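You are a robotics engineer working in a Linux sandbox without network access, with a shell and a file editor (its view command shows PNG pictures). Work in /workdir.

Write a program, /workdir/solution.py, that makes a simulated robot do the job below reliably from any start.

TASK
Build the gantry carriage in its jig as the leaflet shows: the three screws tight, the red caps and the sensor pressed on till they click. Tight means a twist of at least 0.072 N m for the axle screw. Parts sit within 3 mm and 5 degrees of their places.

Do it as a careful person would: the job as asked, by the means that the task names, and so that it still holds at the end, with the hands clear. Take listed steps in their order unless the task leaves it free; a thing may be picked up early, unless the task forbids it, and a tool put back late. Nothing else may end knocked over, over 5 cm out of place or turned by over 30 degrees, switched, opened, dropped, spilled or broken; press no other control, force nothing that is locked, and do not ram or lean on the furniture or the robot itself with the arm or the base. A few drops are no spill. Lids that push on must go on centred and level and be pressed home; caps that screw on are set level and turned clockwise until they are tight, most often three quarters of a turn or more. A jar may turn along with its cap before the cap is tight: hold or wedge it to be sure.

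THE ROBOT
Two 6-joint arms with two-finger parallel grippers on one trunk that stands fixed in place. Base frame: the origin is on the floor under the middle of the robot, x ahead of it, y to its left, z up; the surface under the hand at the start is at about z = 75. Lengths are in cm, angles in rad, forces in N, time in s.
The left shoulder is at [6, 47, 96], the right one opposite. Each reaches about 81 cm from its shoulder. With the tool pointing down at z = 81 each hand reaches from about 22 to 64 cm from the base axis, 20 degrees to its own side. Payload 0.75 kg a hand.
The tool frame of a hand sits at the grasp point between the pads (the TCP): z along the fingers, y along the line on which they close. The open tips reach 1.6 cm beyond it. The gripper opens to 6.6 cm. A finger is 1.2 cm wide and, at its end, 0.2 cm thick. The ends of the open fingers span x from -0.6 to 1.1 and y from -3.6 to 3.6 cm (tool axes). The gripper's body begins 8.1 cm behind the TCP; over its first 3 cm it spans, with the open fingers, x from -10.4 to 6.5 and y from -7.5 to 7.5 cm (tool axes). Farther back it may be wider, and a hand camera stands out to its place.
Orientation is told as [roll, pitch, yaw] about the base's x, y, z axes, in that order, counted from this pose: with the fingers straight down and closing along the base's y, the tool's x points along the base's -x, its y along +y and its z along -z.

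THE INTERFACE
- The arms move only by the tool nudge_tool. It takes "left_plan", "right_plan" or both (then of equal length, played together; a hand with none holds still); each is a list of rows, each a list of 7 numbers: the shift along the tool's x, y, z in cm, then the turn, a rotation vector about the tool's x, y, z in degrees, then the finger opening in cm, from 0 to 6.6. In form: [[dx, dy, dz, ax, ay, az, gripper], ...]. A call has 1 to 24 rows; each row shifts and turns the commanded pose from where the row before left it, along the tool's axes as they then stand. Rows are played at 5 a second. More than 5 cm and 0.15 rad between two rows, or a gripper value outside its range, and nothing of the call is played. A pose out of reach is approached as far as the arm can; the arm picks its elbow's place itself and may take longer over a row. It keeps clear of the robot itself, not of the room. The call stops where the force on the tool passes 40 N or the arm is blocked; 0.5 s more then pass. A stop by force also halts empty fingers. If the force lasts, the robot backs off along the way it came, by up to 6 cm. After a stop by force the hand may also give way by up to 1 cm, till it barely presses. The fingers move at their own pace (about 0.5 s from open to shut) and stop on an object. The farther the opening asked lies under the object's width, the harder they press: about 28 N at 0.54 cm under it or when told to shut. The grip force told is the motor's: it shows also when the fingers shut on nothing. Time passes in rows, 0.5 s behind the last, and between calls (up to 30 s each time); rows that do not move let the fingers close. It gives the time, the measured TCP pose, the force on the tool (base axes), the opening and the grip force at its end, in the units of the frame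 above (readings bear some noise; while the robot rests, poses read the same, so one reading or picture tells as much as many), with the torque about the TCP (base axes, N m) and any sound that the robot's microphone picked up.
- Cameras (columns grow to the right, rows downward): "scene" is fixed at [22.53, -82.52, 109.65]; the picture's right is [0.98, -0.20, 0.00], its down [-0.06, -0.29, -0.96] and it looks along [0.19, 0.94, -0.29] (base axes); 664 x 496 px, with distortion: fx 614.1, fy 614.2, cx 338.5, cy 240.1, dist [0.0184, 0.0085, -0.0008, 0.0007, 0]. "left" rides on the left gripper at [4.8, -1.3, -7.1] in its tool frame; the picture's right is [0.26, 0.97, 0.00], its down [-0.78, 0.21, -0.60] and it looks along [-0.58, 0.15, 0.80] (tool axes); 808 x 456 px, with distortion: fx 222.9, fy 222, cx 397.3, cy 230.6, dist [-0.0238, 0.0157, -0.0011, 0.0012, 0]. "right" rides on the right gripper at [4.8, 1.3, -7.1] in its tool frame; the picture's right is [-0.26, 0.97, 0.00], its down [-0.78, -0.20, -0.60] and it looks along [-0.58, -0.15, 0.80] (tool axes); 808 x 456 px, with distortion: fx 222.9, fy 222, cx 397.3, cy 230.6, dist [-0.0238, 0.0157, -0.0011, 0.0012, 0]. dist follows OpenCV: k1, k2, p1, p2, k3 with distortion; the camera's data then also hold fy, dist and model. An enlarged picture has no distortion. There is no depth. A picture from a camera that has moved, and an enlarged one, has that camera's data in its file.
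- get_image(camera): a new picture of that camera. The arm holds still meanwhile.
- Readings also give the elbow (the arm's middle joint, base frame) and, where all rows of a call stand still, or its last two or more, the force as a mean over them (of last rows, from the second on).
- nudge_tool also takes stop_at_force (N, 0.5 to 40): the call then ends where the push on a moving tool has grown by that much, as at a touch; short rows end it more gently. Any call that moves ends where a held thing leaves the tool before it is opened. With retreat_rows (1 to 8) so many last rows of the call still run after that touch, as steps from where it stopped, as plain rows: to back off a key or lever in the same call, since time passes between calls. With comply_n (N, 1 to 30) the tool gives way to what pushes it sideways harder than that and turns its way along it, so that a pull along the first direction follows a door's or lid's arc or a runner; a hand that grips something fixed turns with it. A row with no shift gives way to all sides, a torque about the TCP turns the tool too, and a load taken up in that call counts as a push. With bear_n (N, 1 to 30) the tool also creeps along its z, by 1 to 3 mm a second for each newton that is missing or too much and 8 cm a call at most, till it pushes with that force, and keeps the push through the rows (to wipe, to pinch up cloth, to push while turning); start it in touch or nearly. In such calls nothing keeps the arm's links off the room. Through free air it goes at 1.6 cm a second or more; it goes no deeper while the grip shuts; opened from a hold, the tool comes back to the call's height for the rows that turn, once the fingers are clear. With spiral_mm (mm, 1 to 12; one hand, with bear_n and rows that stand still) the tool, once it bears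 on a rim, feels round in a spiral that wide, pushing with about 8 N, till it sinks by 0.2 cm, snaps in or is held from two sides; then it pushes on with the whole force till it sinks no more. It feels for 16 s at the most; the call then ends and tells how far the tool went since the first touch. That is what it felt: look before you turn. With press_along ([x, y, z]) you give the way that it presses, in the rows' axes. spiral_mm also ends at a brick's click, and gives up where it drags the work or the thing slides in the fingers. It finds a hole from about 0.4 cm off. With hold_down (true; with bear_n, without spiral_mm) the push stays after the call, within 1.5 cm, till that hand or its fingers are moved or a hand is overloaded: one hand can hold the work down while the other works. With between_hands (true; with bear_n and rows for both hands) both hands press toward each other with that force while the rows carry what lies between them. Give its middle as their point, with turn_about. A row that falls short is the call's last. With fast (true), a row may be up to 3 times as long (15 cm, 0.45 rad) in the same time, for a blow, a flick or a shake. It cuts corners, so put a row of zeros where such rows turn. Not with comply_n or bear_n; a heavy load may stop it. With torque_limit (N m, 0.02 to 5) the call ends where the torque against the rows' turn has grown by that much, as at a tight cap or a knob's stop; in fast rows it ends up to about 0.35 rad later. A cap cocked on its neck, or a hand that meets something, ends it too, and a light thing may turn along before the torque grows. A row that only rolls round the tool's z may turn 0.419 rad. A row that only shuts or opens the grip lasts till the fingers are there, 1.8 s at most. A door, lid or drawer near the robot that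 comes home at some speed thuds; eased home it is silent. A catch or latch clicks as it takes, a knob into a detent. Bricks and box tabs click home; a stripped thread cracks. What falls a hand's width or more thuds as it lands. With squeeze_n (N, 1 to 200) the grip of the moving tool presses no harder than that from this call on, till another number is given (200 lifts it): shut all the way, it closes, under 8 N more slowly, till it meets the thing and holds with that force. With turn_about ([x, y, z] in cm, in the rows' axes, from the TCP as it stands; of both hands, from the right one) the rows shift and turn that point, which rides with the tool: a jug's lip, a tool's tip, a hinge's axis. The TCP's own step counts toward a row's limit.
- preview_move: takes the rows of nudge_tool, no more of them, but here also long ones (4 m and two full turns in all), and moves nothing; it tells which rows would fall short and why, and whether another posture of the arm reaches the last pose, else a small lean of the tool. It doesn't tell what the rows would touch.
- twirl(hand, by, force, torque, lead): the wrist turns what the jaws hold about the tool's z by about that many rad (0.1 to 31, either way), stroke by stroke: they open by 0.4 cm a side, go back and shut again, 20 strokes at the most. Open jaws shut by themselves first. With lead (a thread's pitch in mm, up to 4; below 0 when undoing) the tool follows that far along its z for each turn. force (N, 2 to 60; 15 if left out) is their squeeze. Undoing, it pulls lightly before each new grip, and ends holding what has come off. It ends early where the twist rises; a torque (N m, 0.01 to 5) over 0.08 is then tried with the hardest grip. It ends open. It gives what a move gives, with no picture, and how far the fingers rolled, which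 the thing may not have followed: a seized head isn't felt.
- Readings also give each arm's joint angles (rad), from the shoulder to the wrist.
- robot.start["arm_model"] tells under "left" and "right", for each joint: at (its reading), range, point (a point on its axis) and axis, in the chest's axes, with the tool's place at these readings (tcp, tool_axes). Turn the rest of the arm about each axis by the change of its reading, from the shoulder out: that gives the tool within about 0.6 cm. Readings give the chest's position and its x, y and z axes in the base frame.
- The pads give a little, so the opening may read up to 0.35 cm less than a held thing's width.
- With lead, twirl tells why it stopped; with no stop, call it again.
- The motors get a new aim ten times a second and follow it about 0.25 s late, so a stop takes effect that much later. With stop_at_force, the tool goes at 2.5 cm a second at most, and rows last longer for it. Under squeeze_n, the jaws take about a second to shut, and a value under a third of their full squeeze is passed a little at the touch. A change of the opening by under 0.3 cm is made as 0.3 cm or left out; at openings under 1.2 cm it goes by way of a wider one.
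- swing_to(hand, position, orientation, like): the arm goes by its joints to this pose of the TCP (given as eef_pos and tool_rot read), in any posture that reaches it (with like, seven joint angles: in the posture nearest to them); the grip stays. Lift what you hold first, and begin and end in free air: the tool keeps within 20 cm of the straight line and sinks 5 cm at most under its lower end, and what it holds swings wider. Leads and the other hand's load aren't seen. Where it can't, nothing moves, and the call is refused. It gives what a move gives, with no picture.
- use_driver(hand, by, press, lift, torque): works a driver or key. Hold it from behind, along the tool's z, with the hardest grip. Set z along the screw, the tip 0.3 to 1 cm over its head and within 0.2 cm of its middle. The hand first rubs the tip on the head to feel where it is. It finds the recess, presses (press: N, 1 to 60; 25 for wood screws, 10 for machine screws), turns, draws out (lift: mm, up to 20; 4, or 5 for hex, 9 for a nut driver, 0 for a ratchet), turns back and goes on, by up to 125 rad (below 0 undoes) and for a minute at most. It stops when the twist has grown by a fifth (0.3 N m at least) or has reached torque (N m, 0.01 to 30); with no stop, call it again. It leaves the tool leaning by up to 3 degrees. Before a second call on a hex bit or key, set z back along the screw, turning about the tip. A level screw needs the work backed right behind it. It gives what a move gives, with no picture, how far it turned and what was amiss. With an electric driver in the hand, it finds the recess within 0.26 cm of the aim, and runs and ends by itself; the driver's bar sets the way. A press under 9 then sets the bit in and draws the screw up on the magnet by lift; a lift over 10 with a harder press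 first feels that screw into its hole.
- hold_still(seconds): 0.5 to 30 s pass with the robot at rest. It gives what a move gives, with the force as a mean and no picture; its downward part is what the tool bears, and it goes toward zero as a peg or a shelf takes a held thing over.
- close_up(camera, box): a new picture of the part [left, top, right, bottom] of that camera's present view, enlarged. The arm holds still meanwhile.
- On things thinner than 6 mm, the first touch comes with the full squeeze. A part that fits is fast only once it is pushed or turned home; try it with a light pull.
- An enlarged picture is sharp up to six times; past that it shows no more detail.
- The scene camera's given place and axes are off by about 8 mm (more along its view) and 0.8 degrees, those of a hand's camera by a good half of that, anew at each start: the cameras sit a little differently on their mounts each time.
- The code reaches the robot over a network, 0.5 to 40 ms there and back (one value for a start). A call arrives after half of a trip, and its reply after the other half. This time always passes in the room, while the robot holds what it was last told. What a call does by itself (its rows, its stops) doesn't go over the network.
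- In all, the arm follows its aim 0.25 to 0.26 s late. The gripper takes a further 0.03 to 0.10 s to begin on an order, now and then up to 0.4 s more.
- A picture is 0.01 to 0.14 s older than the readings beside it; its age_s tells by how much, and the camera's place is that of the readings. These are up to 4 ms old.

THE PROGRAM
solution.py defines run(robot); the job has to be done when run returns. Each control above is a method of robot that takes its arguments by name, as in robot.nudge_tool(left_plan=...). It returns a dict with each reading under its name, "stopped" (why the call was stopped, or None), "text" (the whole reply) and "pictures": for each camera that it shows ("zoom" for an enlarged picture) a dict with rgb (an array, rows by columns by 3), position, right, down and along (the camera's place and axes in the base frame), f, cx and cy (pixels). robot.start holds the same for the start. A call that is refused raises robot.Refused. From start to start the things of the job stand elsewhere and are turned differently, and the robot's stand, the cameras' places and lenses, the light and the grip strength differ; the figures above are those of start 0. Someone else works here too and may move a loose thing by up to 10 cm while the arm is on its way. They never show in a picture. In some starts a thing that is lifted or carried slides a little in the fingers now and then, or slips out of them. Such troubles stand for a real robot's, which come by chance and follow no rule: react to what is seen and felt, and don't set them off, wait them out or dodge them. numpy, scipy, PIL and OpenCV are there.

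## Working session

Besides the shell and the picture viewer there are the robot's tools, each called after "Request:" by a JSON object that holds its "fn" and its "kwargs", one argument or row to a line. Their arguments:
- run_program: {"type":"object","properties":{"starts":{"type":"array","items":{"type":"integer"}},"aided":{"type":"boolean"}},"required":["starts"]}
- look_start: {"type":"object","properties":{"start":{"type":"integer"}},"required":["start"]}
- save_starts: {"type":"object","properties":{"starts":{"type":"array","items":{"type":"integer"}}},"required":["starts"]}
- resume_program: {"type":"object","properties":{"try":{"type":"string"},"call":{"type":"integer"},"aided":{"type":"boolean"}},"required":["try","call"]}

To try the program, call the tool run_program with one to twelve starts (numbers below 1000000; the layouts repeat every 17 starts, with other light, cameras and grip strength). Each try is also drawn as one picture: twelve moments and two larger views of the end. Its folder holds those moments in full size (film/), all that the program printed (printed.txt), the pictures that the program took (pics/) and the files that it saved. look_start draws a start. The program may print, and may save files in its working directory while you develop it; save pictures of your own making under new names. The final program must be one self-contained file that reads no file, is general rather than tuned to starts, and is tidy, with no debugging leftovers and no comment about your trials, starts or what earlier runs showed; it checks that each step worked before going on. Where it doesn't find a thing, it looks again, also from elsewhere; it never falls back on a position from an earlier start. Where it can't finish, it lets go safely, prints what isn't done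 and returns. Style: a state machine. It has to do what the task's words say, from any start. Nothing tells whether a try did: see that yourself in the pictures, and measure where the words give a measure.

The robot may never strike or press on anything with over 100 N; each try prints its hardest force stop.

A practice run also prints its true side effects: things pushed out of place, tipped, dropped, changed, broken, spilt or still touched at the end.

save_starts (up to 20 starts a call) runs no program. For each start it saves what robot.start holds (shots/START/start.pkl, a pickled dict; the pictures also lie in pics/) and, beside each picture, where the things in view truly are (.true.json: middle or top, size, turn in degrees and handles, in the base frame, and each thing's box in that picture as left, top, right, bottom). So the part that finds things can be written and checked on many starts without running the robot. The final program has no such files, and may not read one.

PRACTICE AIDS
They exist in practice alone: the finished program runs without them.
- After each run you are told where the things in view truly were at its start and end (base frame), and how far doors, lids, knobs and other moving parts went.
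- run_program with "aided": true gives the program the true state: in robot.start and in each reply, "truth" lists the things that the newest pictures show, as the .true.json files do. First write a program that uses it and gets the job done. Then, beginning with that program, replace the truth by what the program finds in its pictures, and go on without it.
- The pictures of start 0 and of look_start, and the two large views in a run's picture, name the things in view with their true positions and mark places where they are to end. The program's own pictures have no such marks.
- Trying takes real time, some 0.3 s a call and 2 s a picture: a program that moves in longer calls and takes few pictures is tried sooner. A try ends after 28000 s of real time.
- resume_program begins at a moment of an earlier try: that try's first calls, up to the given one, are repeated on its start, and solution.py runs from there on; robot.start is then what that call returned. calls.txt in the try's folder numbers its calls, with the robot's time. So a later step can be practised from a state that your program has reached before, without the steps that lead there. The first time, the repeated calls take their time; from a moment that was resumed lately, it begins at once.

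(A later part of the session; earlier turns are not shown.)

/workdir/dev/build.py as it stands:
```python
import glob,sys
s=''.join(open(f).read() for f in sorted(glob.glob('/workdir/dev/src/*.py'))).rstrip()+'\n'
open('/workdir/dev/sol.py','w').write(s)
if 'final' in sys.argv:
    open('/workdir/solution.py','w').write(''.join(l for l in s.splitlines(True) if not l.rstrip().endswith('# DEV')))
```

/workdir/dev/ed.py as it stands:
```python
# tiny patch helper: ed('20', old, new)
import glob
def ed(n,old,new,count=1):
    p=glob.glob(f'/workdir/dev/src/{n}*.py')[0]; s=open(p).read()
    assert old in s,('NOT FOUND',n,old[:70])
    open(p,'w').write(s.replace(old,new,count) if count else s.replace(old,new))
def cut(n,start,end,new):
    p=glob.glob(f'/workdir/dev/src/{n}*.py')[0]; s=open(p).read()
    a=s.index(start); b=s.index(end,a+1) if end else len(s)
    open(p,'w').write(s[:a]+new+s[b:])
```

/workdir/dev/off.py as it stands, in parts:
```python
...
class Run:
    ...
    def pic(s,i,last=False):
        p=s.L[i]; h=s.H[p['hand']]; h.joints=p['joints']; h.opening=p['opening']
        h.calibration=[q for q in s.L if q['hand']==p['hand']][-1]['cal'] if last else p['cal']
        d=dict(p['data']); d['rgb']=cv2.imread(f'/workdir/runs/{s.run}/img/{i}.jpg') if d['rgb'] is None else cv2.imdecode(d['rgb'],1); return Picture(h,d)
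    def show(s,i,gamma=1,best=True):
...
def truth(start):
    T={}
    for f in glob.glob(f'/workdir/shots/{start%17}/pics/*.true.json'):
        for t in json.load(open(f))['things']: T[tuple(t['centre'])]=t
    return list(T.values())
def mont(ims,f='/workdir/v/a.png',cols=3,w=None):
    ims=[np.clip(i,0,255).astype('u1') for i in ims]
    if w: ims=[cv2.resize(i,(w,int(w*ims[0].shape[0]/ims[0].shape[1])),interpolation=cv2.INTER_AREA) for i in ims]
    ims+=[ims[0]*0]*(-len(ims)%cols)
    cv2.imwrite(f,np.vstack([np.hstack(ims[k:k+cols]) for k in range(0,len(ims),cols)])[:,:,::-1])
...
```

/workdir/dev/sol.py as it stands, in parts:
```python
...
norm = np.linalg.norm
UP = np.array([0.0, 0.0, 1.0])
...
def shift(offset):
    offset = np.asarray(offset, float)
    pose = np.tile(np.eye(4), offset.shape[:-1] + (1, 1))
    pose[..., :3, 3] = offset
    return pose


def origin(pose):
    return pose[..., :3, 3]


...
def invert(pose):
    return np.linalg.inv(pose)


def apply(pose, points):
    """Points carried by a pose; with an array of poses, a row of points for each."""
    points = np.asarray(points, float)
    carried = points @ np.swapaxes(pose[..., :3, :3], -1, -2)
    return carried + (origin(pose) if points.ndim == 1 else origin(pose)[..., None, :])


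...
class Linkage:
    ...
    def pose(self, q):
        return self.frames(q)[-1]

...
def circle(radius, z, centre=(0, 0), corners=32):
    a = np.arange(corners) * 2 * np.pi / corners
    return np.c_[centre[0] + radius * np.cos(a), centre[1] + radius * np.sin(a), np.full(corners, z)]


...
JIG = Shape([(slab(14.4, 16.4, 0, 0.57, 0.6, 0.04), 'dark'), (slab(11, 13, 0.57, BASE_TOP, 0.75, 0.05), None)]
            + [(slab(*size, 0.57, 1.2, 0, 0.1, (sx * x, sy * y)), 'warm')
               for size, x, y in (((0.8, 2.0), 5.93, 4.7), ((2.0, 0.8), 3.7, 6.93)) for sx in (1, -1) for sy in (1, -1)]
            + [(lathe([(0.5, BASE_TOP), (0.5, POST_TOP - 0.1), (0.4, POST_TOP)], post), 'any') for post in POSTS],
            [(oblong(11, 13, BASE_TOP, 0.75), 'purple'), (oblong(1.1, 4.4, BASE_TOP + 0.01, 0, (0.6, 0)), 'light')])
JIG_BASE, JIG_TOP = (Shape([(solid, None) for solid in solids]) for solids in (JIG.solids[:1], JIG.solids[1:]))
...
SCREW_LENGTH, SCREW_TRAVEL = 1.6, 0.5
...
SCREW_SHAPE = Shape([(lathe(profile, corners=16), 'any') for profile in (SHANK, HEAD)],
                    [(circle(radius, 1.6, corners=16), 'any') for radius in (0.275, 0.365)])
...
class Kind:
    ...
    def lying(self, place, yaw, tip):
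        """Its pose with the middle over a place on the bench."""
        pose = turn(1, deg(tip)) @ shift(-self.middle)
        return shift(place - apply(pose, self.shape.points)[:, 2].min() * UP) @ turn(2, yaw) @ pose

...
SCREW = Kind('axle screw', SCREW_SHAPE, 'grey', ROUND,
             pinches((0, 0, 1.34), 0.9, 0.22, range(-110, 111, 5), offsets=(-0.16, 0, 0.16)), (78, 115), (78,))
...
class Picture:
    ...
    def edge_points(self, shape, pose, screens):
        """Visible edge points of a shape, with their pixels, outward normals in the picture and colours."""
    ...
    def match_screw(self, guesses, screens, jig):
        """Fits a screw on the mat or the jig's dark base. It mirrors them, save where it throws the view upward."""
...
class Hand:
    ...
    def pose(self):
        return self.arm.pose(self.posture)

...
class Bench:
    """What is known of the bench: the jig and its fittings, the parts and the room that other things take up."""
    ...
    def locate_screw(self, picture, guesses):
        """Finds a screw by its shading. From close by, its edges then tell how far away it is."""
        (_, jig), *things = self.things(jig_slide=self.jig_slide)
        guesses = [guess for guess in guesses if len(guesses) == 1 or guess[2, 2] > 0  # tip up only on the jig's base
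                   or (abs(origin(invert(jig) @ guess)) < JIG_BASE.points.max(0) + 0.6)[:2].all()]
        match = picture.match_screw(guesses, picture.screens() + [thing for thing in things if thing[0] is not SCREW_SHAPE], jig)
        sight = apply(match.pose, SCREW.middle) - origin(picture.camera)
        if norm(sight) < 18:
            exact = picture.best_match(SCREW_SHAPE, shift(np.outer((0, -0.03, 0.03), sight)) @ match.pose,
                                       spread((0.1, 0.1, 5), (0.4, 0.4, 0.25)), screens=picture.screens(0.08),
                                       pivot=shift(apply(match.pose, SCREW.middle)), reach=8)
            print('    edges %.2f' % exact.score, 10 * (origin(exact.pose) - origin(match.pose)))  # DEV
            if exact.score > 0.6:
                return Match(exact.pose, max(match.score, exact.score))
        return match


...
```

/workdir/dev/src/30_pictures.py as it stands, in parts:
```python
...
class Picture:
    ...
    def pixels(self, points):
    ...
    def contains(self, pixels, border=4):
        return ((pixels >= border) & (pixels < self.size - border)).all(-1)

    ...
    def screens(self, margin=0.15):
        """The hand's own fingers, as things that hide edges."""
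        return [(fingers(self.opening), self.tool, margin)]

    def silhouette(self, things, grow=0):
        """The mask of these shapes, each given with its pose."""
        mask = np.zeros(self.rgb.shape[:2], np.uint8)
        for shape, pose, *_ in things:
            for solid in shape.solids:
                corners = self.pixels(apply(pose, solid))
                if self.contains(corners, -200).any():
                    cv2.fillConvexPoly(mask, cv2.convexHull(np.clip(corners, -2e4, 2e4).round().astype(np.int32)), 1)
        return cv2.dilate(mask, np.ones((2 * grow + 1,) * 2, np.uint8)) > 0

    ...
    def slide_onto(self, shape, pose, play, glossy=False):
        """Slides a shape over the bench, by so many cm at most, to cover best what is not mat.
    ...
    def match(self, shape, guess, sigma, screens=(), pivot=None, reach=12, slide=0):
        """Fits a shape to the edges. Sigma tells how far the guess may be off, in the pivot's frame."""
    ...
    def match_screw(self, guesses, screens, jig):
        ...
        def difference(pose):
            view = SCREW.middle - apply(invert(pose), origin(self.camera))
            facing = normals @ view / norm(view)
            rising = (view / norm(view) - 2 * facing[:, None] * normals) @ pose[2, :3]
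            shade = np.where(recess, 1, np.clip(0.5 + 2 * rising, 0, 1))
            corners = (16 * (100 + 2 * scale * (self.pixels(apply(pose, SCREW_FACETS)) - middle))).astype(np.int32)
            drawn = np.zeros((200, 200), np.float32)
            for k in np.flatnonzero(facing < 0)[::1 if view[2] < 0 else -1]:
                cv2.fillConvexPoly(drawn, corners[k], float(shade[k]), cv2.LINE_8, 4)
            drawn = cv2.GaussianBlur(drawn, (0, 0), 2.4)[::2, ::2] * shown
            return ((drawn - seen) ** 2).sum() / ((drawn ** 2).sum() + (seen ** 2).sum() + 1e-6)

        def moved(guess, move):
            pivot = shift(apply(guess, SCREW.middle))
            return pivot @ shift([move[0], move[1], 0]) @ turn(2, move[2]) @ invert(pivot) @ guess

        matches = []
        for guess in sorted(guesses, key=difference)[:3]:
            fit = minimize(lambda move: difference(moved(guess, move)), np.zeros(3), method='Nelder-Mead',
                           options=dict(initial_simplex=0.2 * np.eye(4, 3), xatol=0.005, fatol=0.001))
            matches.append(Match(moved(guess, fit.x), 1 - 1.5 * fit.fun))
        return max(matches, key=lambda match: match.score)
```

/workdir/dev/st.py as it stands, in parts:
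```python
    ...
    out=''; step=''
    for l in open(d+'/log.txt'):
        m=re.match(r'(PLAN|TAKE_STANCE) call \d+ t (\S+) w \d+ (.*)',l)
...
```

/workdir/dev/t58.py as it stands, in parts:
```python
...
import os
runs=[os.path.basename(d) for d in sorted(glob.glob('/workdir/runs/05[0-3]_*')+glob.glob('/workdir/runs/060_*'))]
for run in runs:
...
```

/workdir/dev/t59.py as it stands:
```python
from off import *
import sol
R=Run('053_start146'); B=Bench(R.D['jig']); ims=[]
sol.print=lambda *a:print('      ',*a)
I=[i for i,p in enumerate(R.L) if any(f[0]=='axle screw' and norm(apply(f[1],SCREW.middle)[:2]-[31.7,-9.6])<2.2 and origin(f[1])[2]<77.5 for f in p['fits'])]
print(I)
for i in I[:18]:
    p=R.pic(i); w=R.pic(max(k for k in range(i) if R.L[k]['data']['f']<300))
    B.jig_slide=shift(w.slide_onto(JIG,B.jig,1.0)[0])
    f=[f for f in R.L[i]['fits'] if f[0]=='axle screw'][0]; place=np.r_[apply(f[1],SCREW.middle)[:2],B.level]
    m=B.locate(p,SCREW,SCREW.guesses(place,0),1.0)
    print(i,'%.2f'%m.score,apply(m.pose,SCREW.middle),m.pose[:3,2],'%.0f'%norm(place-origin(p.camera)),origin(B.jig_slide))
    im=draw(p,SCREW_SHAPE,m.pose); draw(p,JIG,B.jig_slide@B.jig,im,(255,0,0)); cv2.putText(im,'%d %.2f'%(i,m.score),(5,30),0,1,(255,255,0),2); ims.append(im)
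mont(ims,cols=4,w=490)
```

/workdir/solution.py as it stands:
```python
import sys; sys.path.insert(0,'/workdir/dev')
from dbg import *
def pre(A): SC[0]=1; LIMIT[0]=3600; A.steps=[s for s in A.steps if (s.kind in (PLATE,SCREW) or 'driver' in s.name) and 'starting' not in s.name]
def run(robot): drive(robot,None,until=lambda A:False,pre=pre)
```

View /workdir/v/a.png

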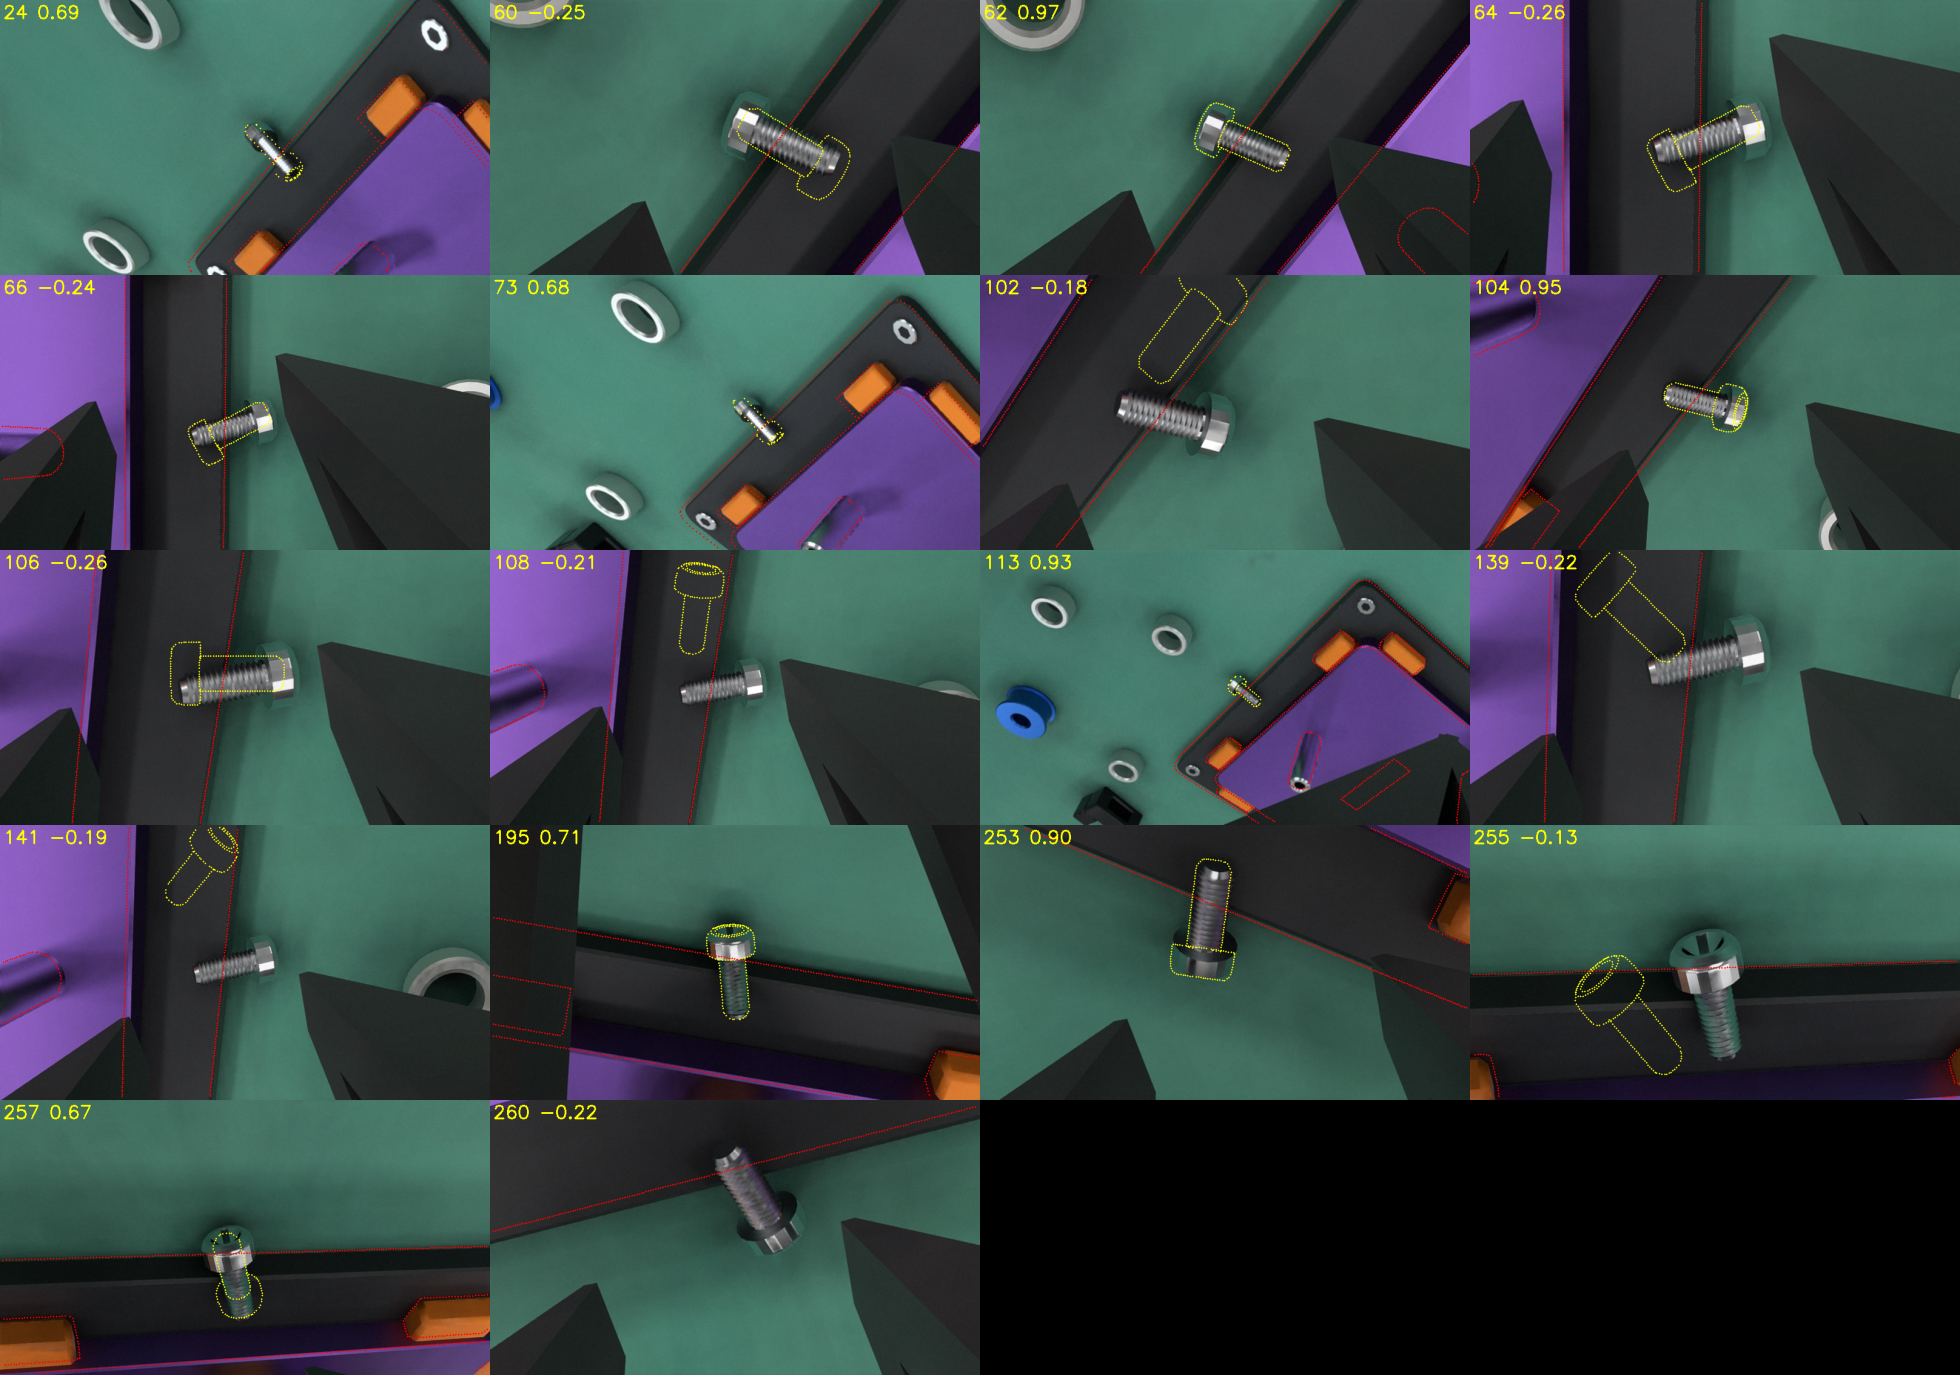

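```bash
cd /workdir/dev; cat > t60.py <<'E'
from off import *
R=Run('053_start146'); B=Bench(R.D['jig']); ims=[]
for i in (24,60,102,139,255,260):
    p=R.pic(i); w=R.pic(max(k for k in range(i) if R.L[k]['data']['f']<300))
    jig=shift(w.slide_onto(JIG,B.jig,1.0)[0])@B.jig
    scale=25*norm(np.array([32,-10,75.7])-origin(p.camera))/p.focal[0]
    hidden=p.silhouette([*p.screens(),(JIG_TOP,jig)],3); base=p.silhouette([(JIG_BASE,jig)],int(5/scale))&~hidden
    shine=np.clip(p.strangeness-.5,0,1); red=p.rgb[base,0]; print(i,scale,np.percentile(red,(5,25,50,75,95)))
    shine[base]*=np.clip(2.5*(red/(np.median(red)+1)-1.25),0,1)
    ims+=[np.dstack([shine*255*~hidden,shine*255*~hidden,255*hidden])]
mont(ims,cols=3,w=500)
E
python3 t60.py
```

```text
24 0.776233169292541 [32.46 45.5  49.78 52.25 82.42]Traceback (most recent call last):
  File "/workdir/dev/t60.py", line 8, in <module>
    shine=np.clip(p.strangeness-.5,0,1); red=p.rgb[base,0]; print(i,scale,np.percentile(red,(5,25,50,75,95)))
                                                                          ~~~~~~~~~~~~~^^^^^^^^^^^^^^^^^^^^^
    return _quantile_unchecked(
        a, q, axis, out, overwrite_input, method, keepdims, weights)
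    return _ureduce(a,
                    func=_quantile_ureduce_func,
    ...<5 lines>...
                    overwrite_input=overwrite_input,
                    method=method)
    r = func(a, **kwargs)
    result = _quantile(arr,
                       quantiles=q,
    ...<2 lines>...
                       out=out,
                       weights=wgt)
    slices_having_nans = np.isnan(arr[-1, ...])
                                  ~~~^^^^^^^^^
IndexError: index -1 is out of bounds for axis 0 with size 0
```

View /workdir/v/a.png

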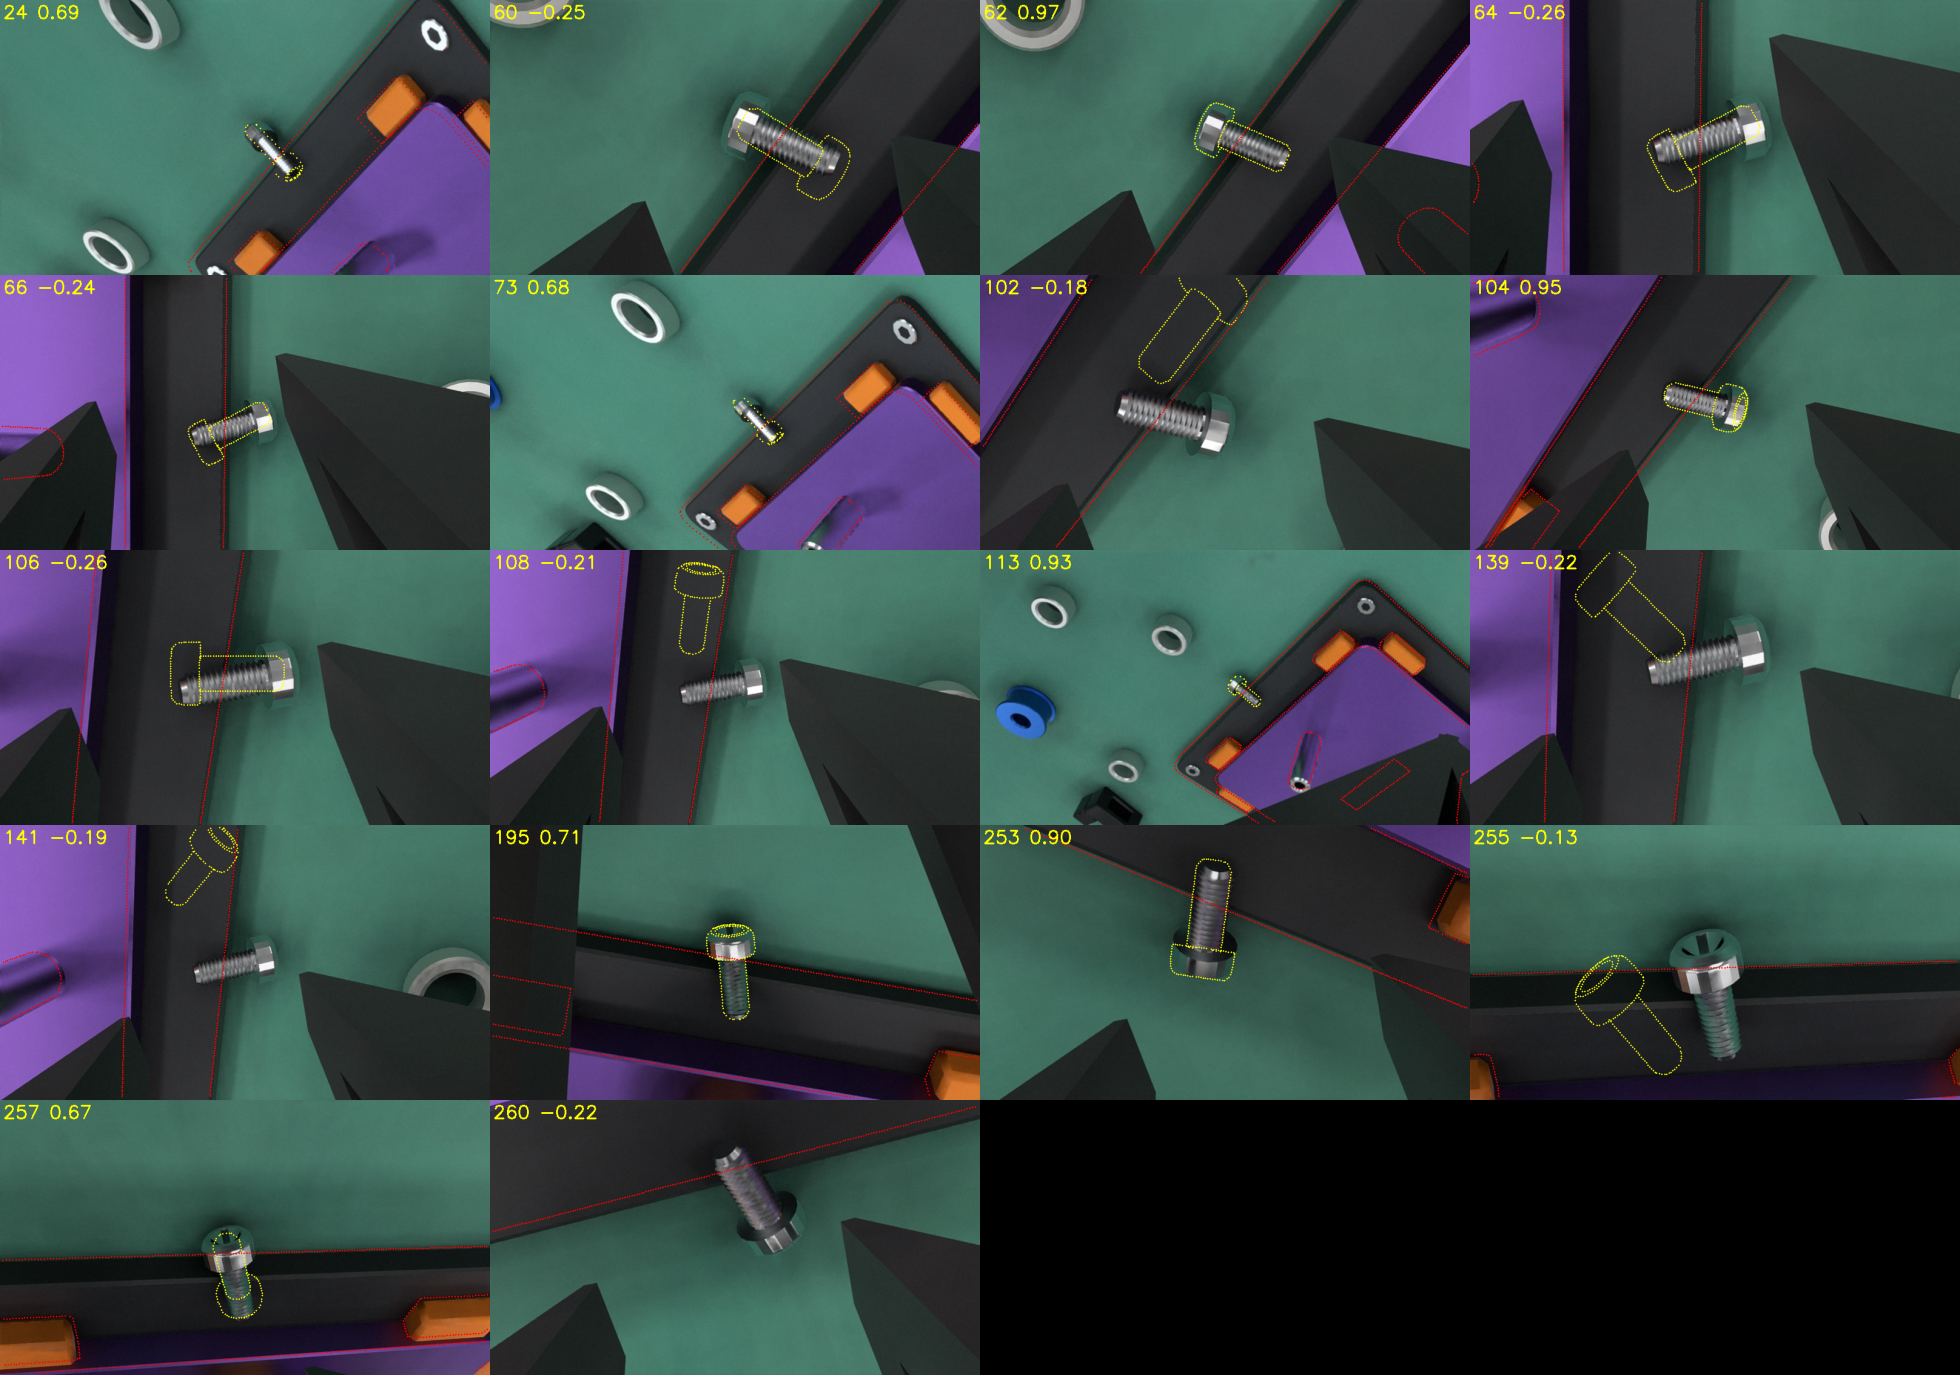

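```bash
cd /workdir/dev; python3 - <<'E'
from ed import *
ed('30',"""                corners = self.pixels(apply(pose, solid))
                if self.contains(corners, -200).any():
""","""                corners, ahead = self.pixels(apply(pose, solid)), apply(invert(self.camera) @ pose, solid)[:, 2].min() > 0.5
                if ahead or self.contains(corners, -200).any():
""")
E
python3 build.py; python3 t59.py | grep -v edges
```

```text
[24, 60, 62, 64, 66, 73, 102, 104, 106, 108, 113, 139, 141, 195, 253, 255, 257, 260, 262, 264, 266, 271, 276, 280, 283, 288, 311, 318, 343, 345, 351, 377, 384, 411, 413, 416, 418]
24 0.69 [ 31.9  -10.29  75.52] [0.97 0.12 0.21] 41 [ 0.  -0.4  0. ]
60 0.87 [32.09 -9.99 75.52] [-0.97 -0.16  0.21] 12 [0. 0. 0.]
62 0.97 [31.97 -9.93 75.83] [-0.87 -0.25 -0.42] 12 [0. 0. 0.]
64 0.94 [ 32.03 -10.01  75.83] [-0.86 -0.28 -0.42] 12 [0.2 0.  0. ]
66 0.94 [ 32.03 -10.03  75.83] [-0.86 -0.27 -0.42] 12 [ 0.2 -0.2  0. ]
73 0.68 [ 31.83 -10.34  75.52] [0.97 0.12 0.21] 43 [ 0.  -0.4  0. ]
102 0.94 [31.96 -9.81 75.52] [-0.84 -0.51  0.21] 12 [0. 0. 0.]
104 0.95 [31.96 -9.82 75.52] [-0.83 -0.52  0.21] 12 [0. 0. 0.]
106 0.93 [32.03 -9.99 75.83] [-0.86 -0.29 -0.42] 12 [0.2 0.  0. ]
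108 0.92 [32.07 -9.9  75.52] [-0.89 -0.4   0.21] 12 [0.2 0.  0. ]
113 0.93 [32.02 -9.86 75.83] [-0.87 -0.26 -0.42] 42 [0. 0. 0.]
139 0.96 [32.   -9.98 75.83] [-0.86 -0.29 -0.42] 12 [0.2 0.  0. ]
141 0.87 [31.87 -9.97 75.52] [-0.88 -0.43  0.21] 12 [0.2 0.  0. ]
195 0.71 [ 31.9  -10.    75.97] [-0.87 -0.25 -0.42] 16 [0.2 0.  0. ]
253 0.90 [ 31.87 -10.02  75.52] [-0.95 -0.21  0.21] 12 [0. 0. 0.]
255 0.50 [ 32.01 -10.41  75.52] [-0.68  0.7   0.21] 11 [0. 0. 0.]
257 0.67 [32.26 -9.89 75.52] [0.93 0.31 0.21] 11 [0. 0. 0.]
260 0.87 [31.88 -9.95 75.52] [-0.91 -0.36  0.21] 12 [0.2 0.  0. ]
```

View /workdir/v/a.png

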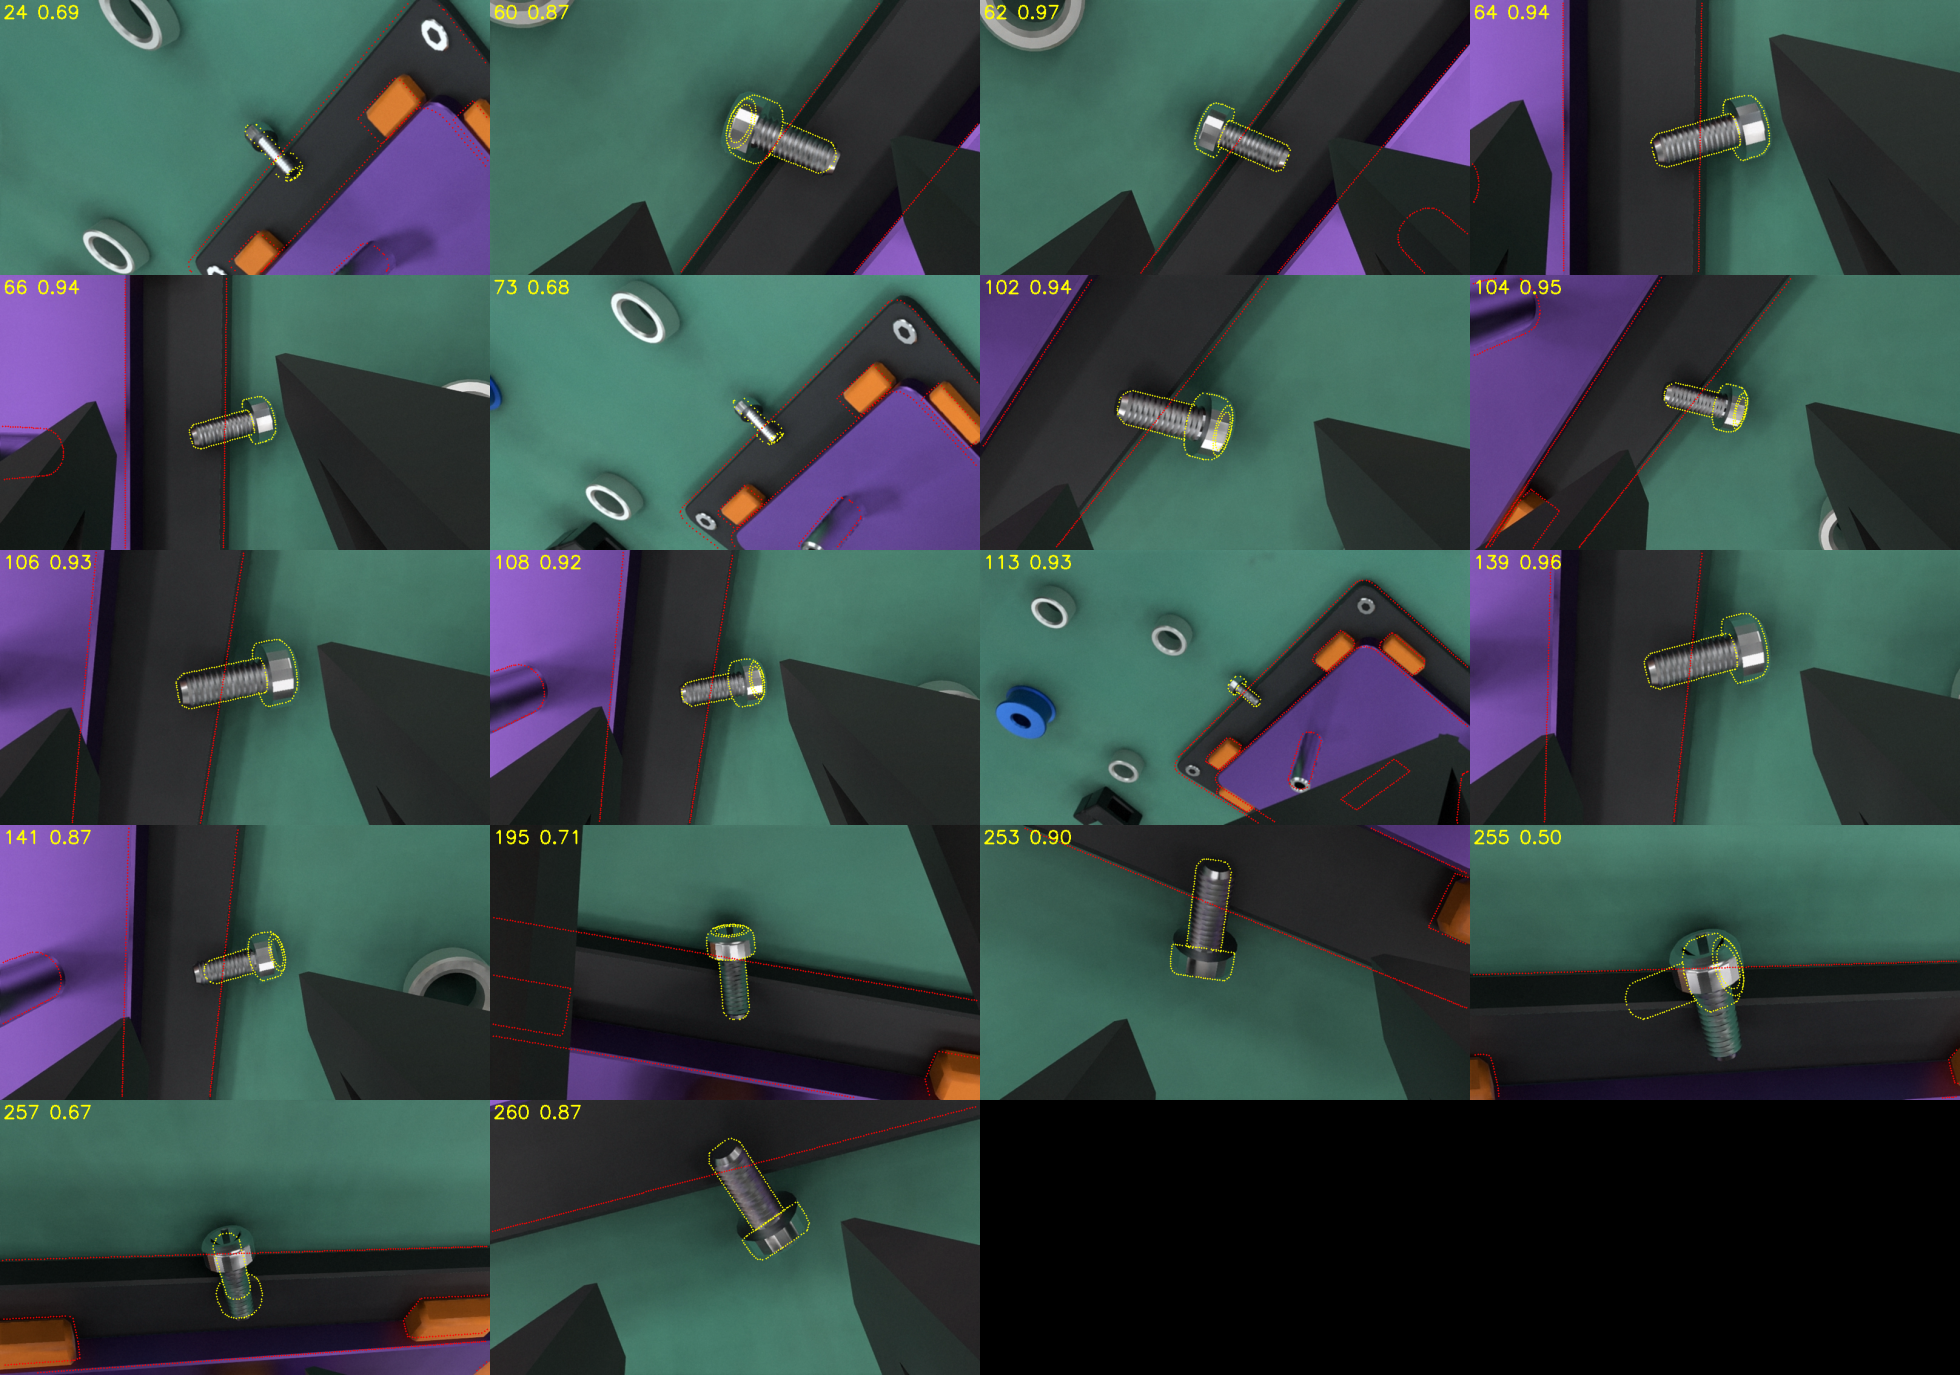

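```bash
cd /workdir/dev; python3 - <<'E'
from ed import *
cut('60',"        guesses = [guess for guess in guesses if len(guesses) == 1","        match = picture.match_screw","")
ed('30',"""            return ((drawn - seen) ** 2).sum() / ((drawn ** 2).sum() + (seen ** 2).sum() + 1e-6)
""","""            ends = apply(invert(jig) @ pose, np.outer((0, SCREW_LENGTH), UP))[:, :2]
            propped = (abs(ends) < JIG_BASE.points.max(0)[:2]).all(1).any()  # only the base can raise its tip
            return (((drawn - seen) ** 2).sum() / ((drawn ** 2).sum() + (seen ** 2).sum() + 1e-6)
                    + 0.12 * (propped != (pose[2, 2] < 0)))
""")
ed('30',"sorted(guesses, key=difference)[:3]","sorted(guesses, key=difference)[:4]")
E
python3 build.py; sed -i 's/I\[:18\]/I[:40]/; s/cols=4,w=490/cols=6,w=330/' t59.py; python3 t59.py | grep -v edges
```

```text
[24, 60, 62, 64, 66, 73, 102, 104, 106, 108, 113, 139, 141, 195, 253, 255, 257, 260, 262, 264, 266, 271, 276, 280, 283, 288, 311, 318, 343, 345, 351, 377, 384, 411, 413, 416, 418]
24 0.53 [ 31.34 -10.41  75.52] [0.62 0.76 0.21] 41 [ 0.  -0.4  0. ]
60 0.97 [31.97 -9.95 75.83] [-0.87 -0.25 -0.42] 12 [0. 0. 0.]
62 0.97 [31.97 -9.93 75.83] [-0.87 -0.25 -0.42] 12 [0. 0. 0.]
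64 0.94 [ 32.03 -10.01  75.83] [-0.86 -0.28 -0.42] 12 [0.2 0.  0. ]
66 0.94 [ 32.03 -10.03  75.83] [-0.86 -0.28 -0.42] 12 [ 0.2 -0.2  0. ]
73 0.54 [ 31.37 -10.47  75.52] [0.51 0.84 0.21] 43 [ 0.  -0.4  0. ]
102 0.91 [32.   -9.95 75.83] [-0.86 -0.3  -0.42] 12 [0. 0. 0.]
104 0.92 [31.95 -9.62 74.93] [-0.87 -0.25 -0.42] 12 [0. 0. 0.]
106 0.93 [32.03 -9.99 75.83] [-0.86 -0.29 -0.42] 12 [0.2 0.  0. ]
108 0.93 [32.03 -9.99 75.83] [-0.86 -0.28 -0.42] 12 [0.2 0.  0. ]
113 0.93 [32.02 -9.86 75.83] [-0.87 -0.26 -0.42] 42 [0. 0. 0.]
139 0.96 [32.   -9.98 75.83] [-0.86 -0.29 -0.42] 12 [0.2 0.  0. ]
141 0.94 [32.02 -9.98 75.83] [-0.86 -0.3  -0.42] 12 [0.2 0.  0. ]
195 0.71 [ 31.9  -10.    75.97] [-0.87 -0.25 -0.42] 16 [0.2 0.  0. ]
253 0.77 [31.97 -9.96 75.83] [-0.86 -0.29 -0.42] 12 [0. 0. 0.]
255 0.44 [ 31.81 -10.5   75.52] [-0.36  0.91  0.21] 11 [0. 0. 0.]
257 0.49 [32.26 -9.89 75.52] [0.93 0.29 0.21] 11 [0. 0. 0.]
260 0.76 [ 31.8  -10.01  75.83] [ 0.83  0.37 -0.42] 12 [0.2 0.  0. ]
262 0.74 [ 31.78 -10.02  75.83] [ 0.82  0.38 -0.42] 12 [0. 0. 0.]
264 0.95 [ 32.01 -10.    75.83] [-0.85 -0.3  -0.42] 12 [ 0.2 -0.2  0. ]
266 0.95 [ 32.   -10.    75.83] [-0.85 -0.3  -0.42] 12 [ 0.2 -0.2  0. ]
271 0.72 [31.73 -9.57 75.52] [-0.48 -0.85  0.21] 16 [0. 0. 0.]
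276 0.56 [ 31.36 -10.19  75.52] [0.94 0.27 0.21] 12 [0. 0. 0.]
280 0.95 [ 31.98 -10.    75.83] [-0.86 -0.3  -0.42] 13 [0.2 0.  0. ]
283 0.94 [ 31.98 -10.02  75.83] [-0.86 -0.3  -0.42] 13 [0.2 0.  0. ]
288 0.87 [31.99 -9.88 75.83] [-0.87 -0.26 -0.42] 46 [0. 0. 0.]
311 0.96 [32.03 -9.97 75.83] [-0.86 -0.27 -0.42] 12 [0.2 0.  0. ]
318 0.58 [ 31.48 -10.29  75.52] [0.79 0.57 0.21] 41 [ 0.2 -0.2  0. ]
343 0.94 [32.02 -9.99 75.83] [-0.86 -0.28 -0.42] 12 [0. 0. 0.]
345 0.95 [32.03 -9.99 75.83] [-0.86 -0.29 -0.42] 12 [0. 0. 0.]
351 0.85 [31.96 -9.78 75.83] [-0.88 -0.23 -0.42] 42 [0. 0. 0.]
377 0.94 [ 31.96 -10.05  75.83] [-0.86 -0.29 -0.42] 12 [0.2 0.2 0. ]
384 0.58 [ 31.41 -10.43  75.52] [0.49 0.85 0.21] 44 [ 0.  -0.2  0. ]
411 0.91 [31.99 -9.96 75.83] [-0.85 -0.32 -0.42] 12 [0. 0. 0.]
413 0.88 [32.   -9.95 75.83] [-0.85 -0.32 -0.42] 12 [0. 0. 0.]
416 0.95 [32.02 -9.96 75.83] [-0.86 -0.29 -0.42] 12 [0.2 0.  0. ]
418 0.95 [32.02 -9.96 75.83] [-0.86 -0.29 -0.42] 12 [0.2 0.  0. ]
```

```bash
cd /workdir/dev; cat > t61.py <<'E'
from off import *
import re,os,sol
sol.print=lambda *a:None
ims=[]
for d in sorted(glob.glob('/workdir/runs/053_*')+glob.glob('/workdir/runs/060_*')):
    run=os.path.basename(d); R=None; pic=None; no=int(run.split('start')[1])
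    T=np.array([t['centre'] for t in truth(no) if 'screw' in t['name']]).reshape(-1,3); out=[]; seen=[]
    for l in open(d+'/log.txt'):
        if m:=re.match(r'\s+pic #(\d+)',l): pic=int(m[1])
        if l.startswith('parts'): break
        if m:=re.match(r'\s+identify axle screw (\S+) (\S+) \[(.*)\] (\w+)',l):
            s,a,p=float(m[1]),float(m[2]),np.array(m[3].split(),float)
            if s>0.62 and a>0.4 and m[4]=='grey':
                ok=len(T) and norm((T-p)[:,:2],axis=1).min()<1.2
                out.append('%s%.2f/%.2f'%('' if ok else '?',s,a))
                if not ok:
                    R=R or Run(run); im=R.show(pic); c=R.pic(pic).pixels(p).astype(int); im=cv2.getRectSubPix(im,(300,300),(float(c[0]),float(c[1])))
                    cv2.putText(im,'%d %.2f %.2f'%(no,s,a),(5,25),0,.8,(255,255,0),2); cv2.putText(im,str((p-origin(R.D['jig']))[:2].round(1)),(5,285),0,.7,(255,255,0),2); ims.append(im)
    print(run,len(T),out)
mont(ims,cols=9,w=210)
E
python3 t61.py
```

```text
053_start137 3 ['0.97/0.98', '0.96/0.99', '0.94/1.00']
053_start138 3 ['0.90/1.00', '0.93/0.99', '0.94/0.99']
053_start139 3 ['0.90/0.98', '0.78/0.96', '0.89/0.95']
053_start140 3 ['0.88/0.99', '0.87/0.82', '0.85/0.98']
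053_start142 3 ['0.96/0.99', '0.96/0.99', '0.78/0.88']
053_start143 3 ['0.93/0.98', '0.77/0.94', '0.85/0.98', '?0.73/0.46', '?0.85/0.47']
053_start144 3 ['0.91/1.00', '0.92/0.99', '0.89/1.00', '?0.64/0.71', '?0.69/0.46']
053_start145 3 ['0.67/0.95', '0.91/1.00', '0.95/0.99']
053_start146 3 ['0.71/0.76', '0.95/1.00', '0.97/1.00']
053_start149 3 ['0.85/0.97', '0.92/0.99', '0.79/0.96', '?0.65/0.42']
053_start150 3 ['0.80/0.97', '0.97/0.99', '0.97/1.00', '?0.75/0.45']
053_start152 3 ['0.76/0.96', '0.95/0.99', '0.91/0.96']
060_start154 3 ['0.77/0.97', '0.97/1.00', '0.95/1.00']
060_start156 3 ['0.90/0.99', '0.96/0.98', '0.75/0.95']
060_start158 3 ['0.94/0.98', '0.92/1.00', '0.95/0.99', '?0.67/0.43', '?0.64/0.44']
060_start160 3 ['?0.90/0.55', '0.97/0.98', '0.92/1.00', '0.98/1.00', '?0.63/0.49']
060_start162 3 ['0.96/0.99', '0.90/1.00', '0.63/0.98']
060_start167 3 ['0.95/0.99', '0.97/0.76', '0.97/1.00']
```

View /workdir/v/a.png

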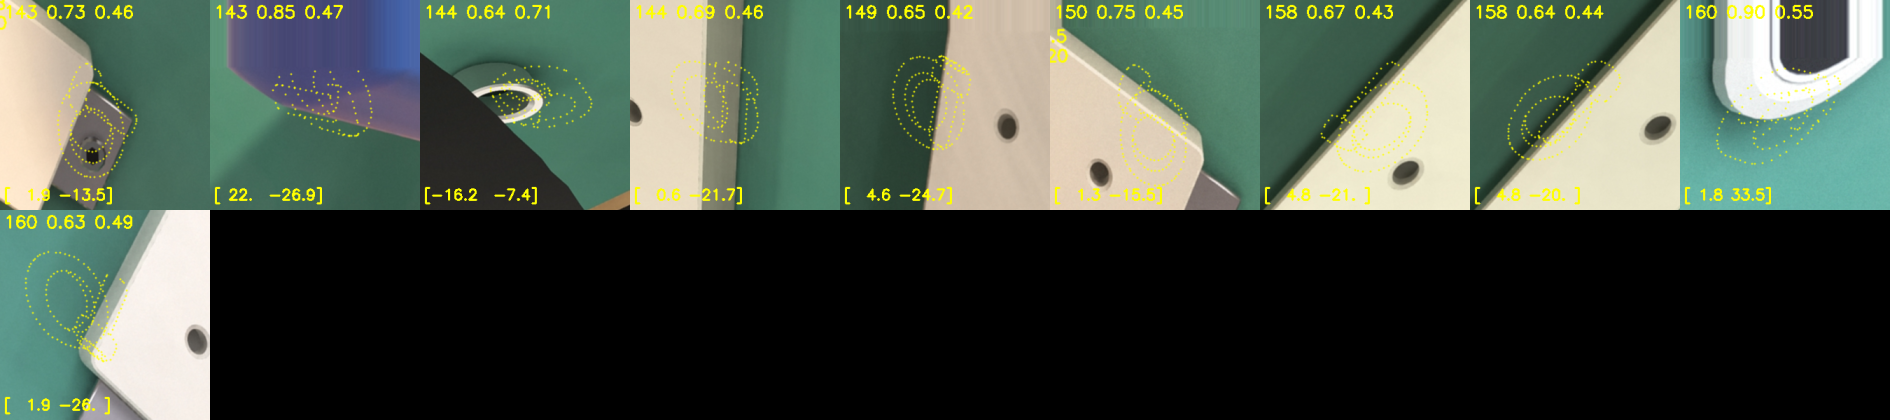

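```bash
cd /workdir/dev; cat > t60.py <<'E'
from off import *
import sol; sol.print=lambda *a:None
R=Run('053_start146'); B=Bench(R.D['jig']); ims=[]
for i in (24,73,318,255,276,260):
    p=R.pic(i); w=R.pic(max(k for k in range(i) if R.L[k]['data']['f']<300))
    B.jig_slide=shift(w.slide_onto(JIG,B.jig,1.0)[0]); jig=B.jig_slide@B.jig
    g=SCREW.lying(np.array([32,-10,B.level])+origin(B.jig_slide),np.arctan2(-.28,-.86),115)
    m=p.match_screw([g],p.screens(),jig); print(i,m.score,apply(m.pose,SCREW.middle),m.pose[:3,2])
    scale=25*norm(np.array([32,-10,75.7])-origin(p.camera))/p.focal[0]
    hidden=p.silhouette([*p.screens(),(JIG_TOP,jig)],3); base=p.silhouette([(JIG_BASE,jig)],int(5/scale))&~hidden
    shine=np.clip(p.strangeness-.5,0,1); red=p.rgb[base,0]
    shine[base]*=np.clip(2.5*(red/(np.median(red)+1)-1.25),0,1)
    c=p.pixels(apply(m.pose,SCREW.middle)); n=int(80/scale)
    for im in (p.data['rgb'].copy(),np.dstack([shine*255*~hidden,shine*255*~hidden,255*hidden+100*base]).astype('u1')):
        im=cv2.resize(cv2.getRectSubPix(np.ascontiguousarray(im),(n,n),(float(c[0]),float(c[1]))),(400,400))
        for u in p.edge_points(SCREW_SHAPE,m.pose,())[1]: cv2.circle(im,tuple(((u-c)*400/n+200).astype(int).tolist()),1,(255,0,0),-1)
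        ims.append(im)
mont(ims,cols=6,w=320)
E
python3 t60.py
```

```text
24 0.6539658010005951 [32.02 -9.97 75.83] [-0.89 -0.18 -0.42]
73 0.7086434811353683 [ 31.99 -10.02  75.83] [-0.89 -0.18 -0.42]
318 0.6596727594733238 [31.99 -9.98 75.83] [-0.89 -0.18 -0.42]
255 0.8142749518156052 [31.95 -9.97 75.83] [-0.87 -0.26 -0.42]
276 0.8138771802186966 [31.99 -9.96 75.83] [-0.86 -0.29 -0.42]
260 0.7365364208817482 [31.96 -9.96 75.83] [-0.86 -0.28 -0.42]
```

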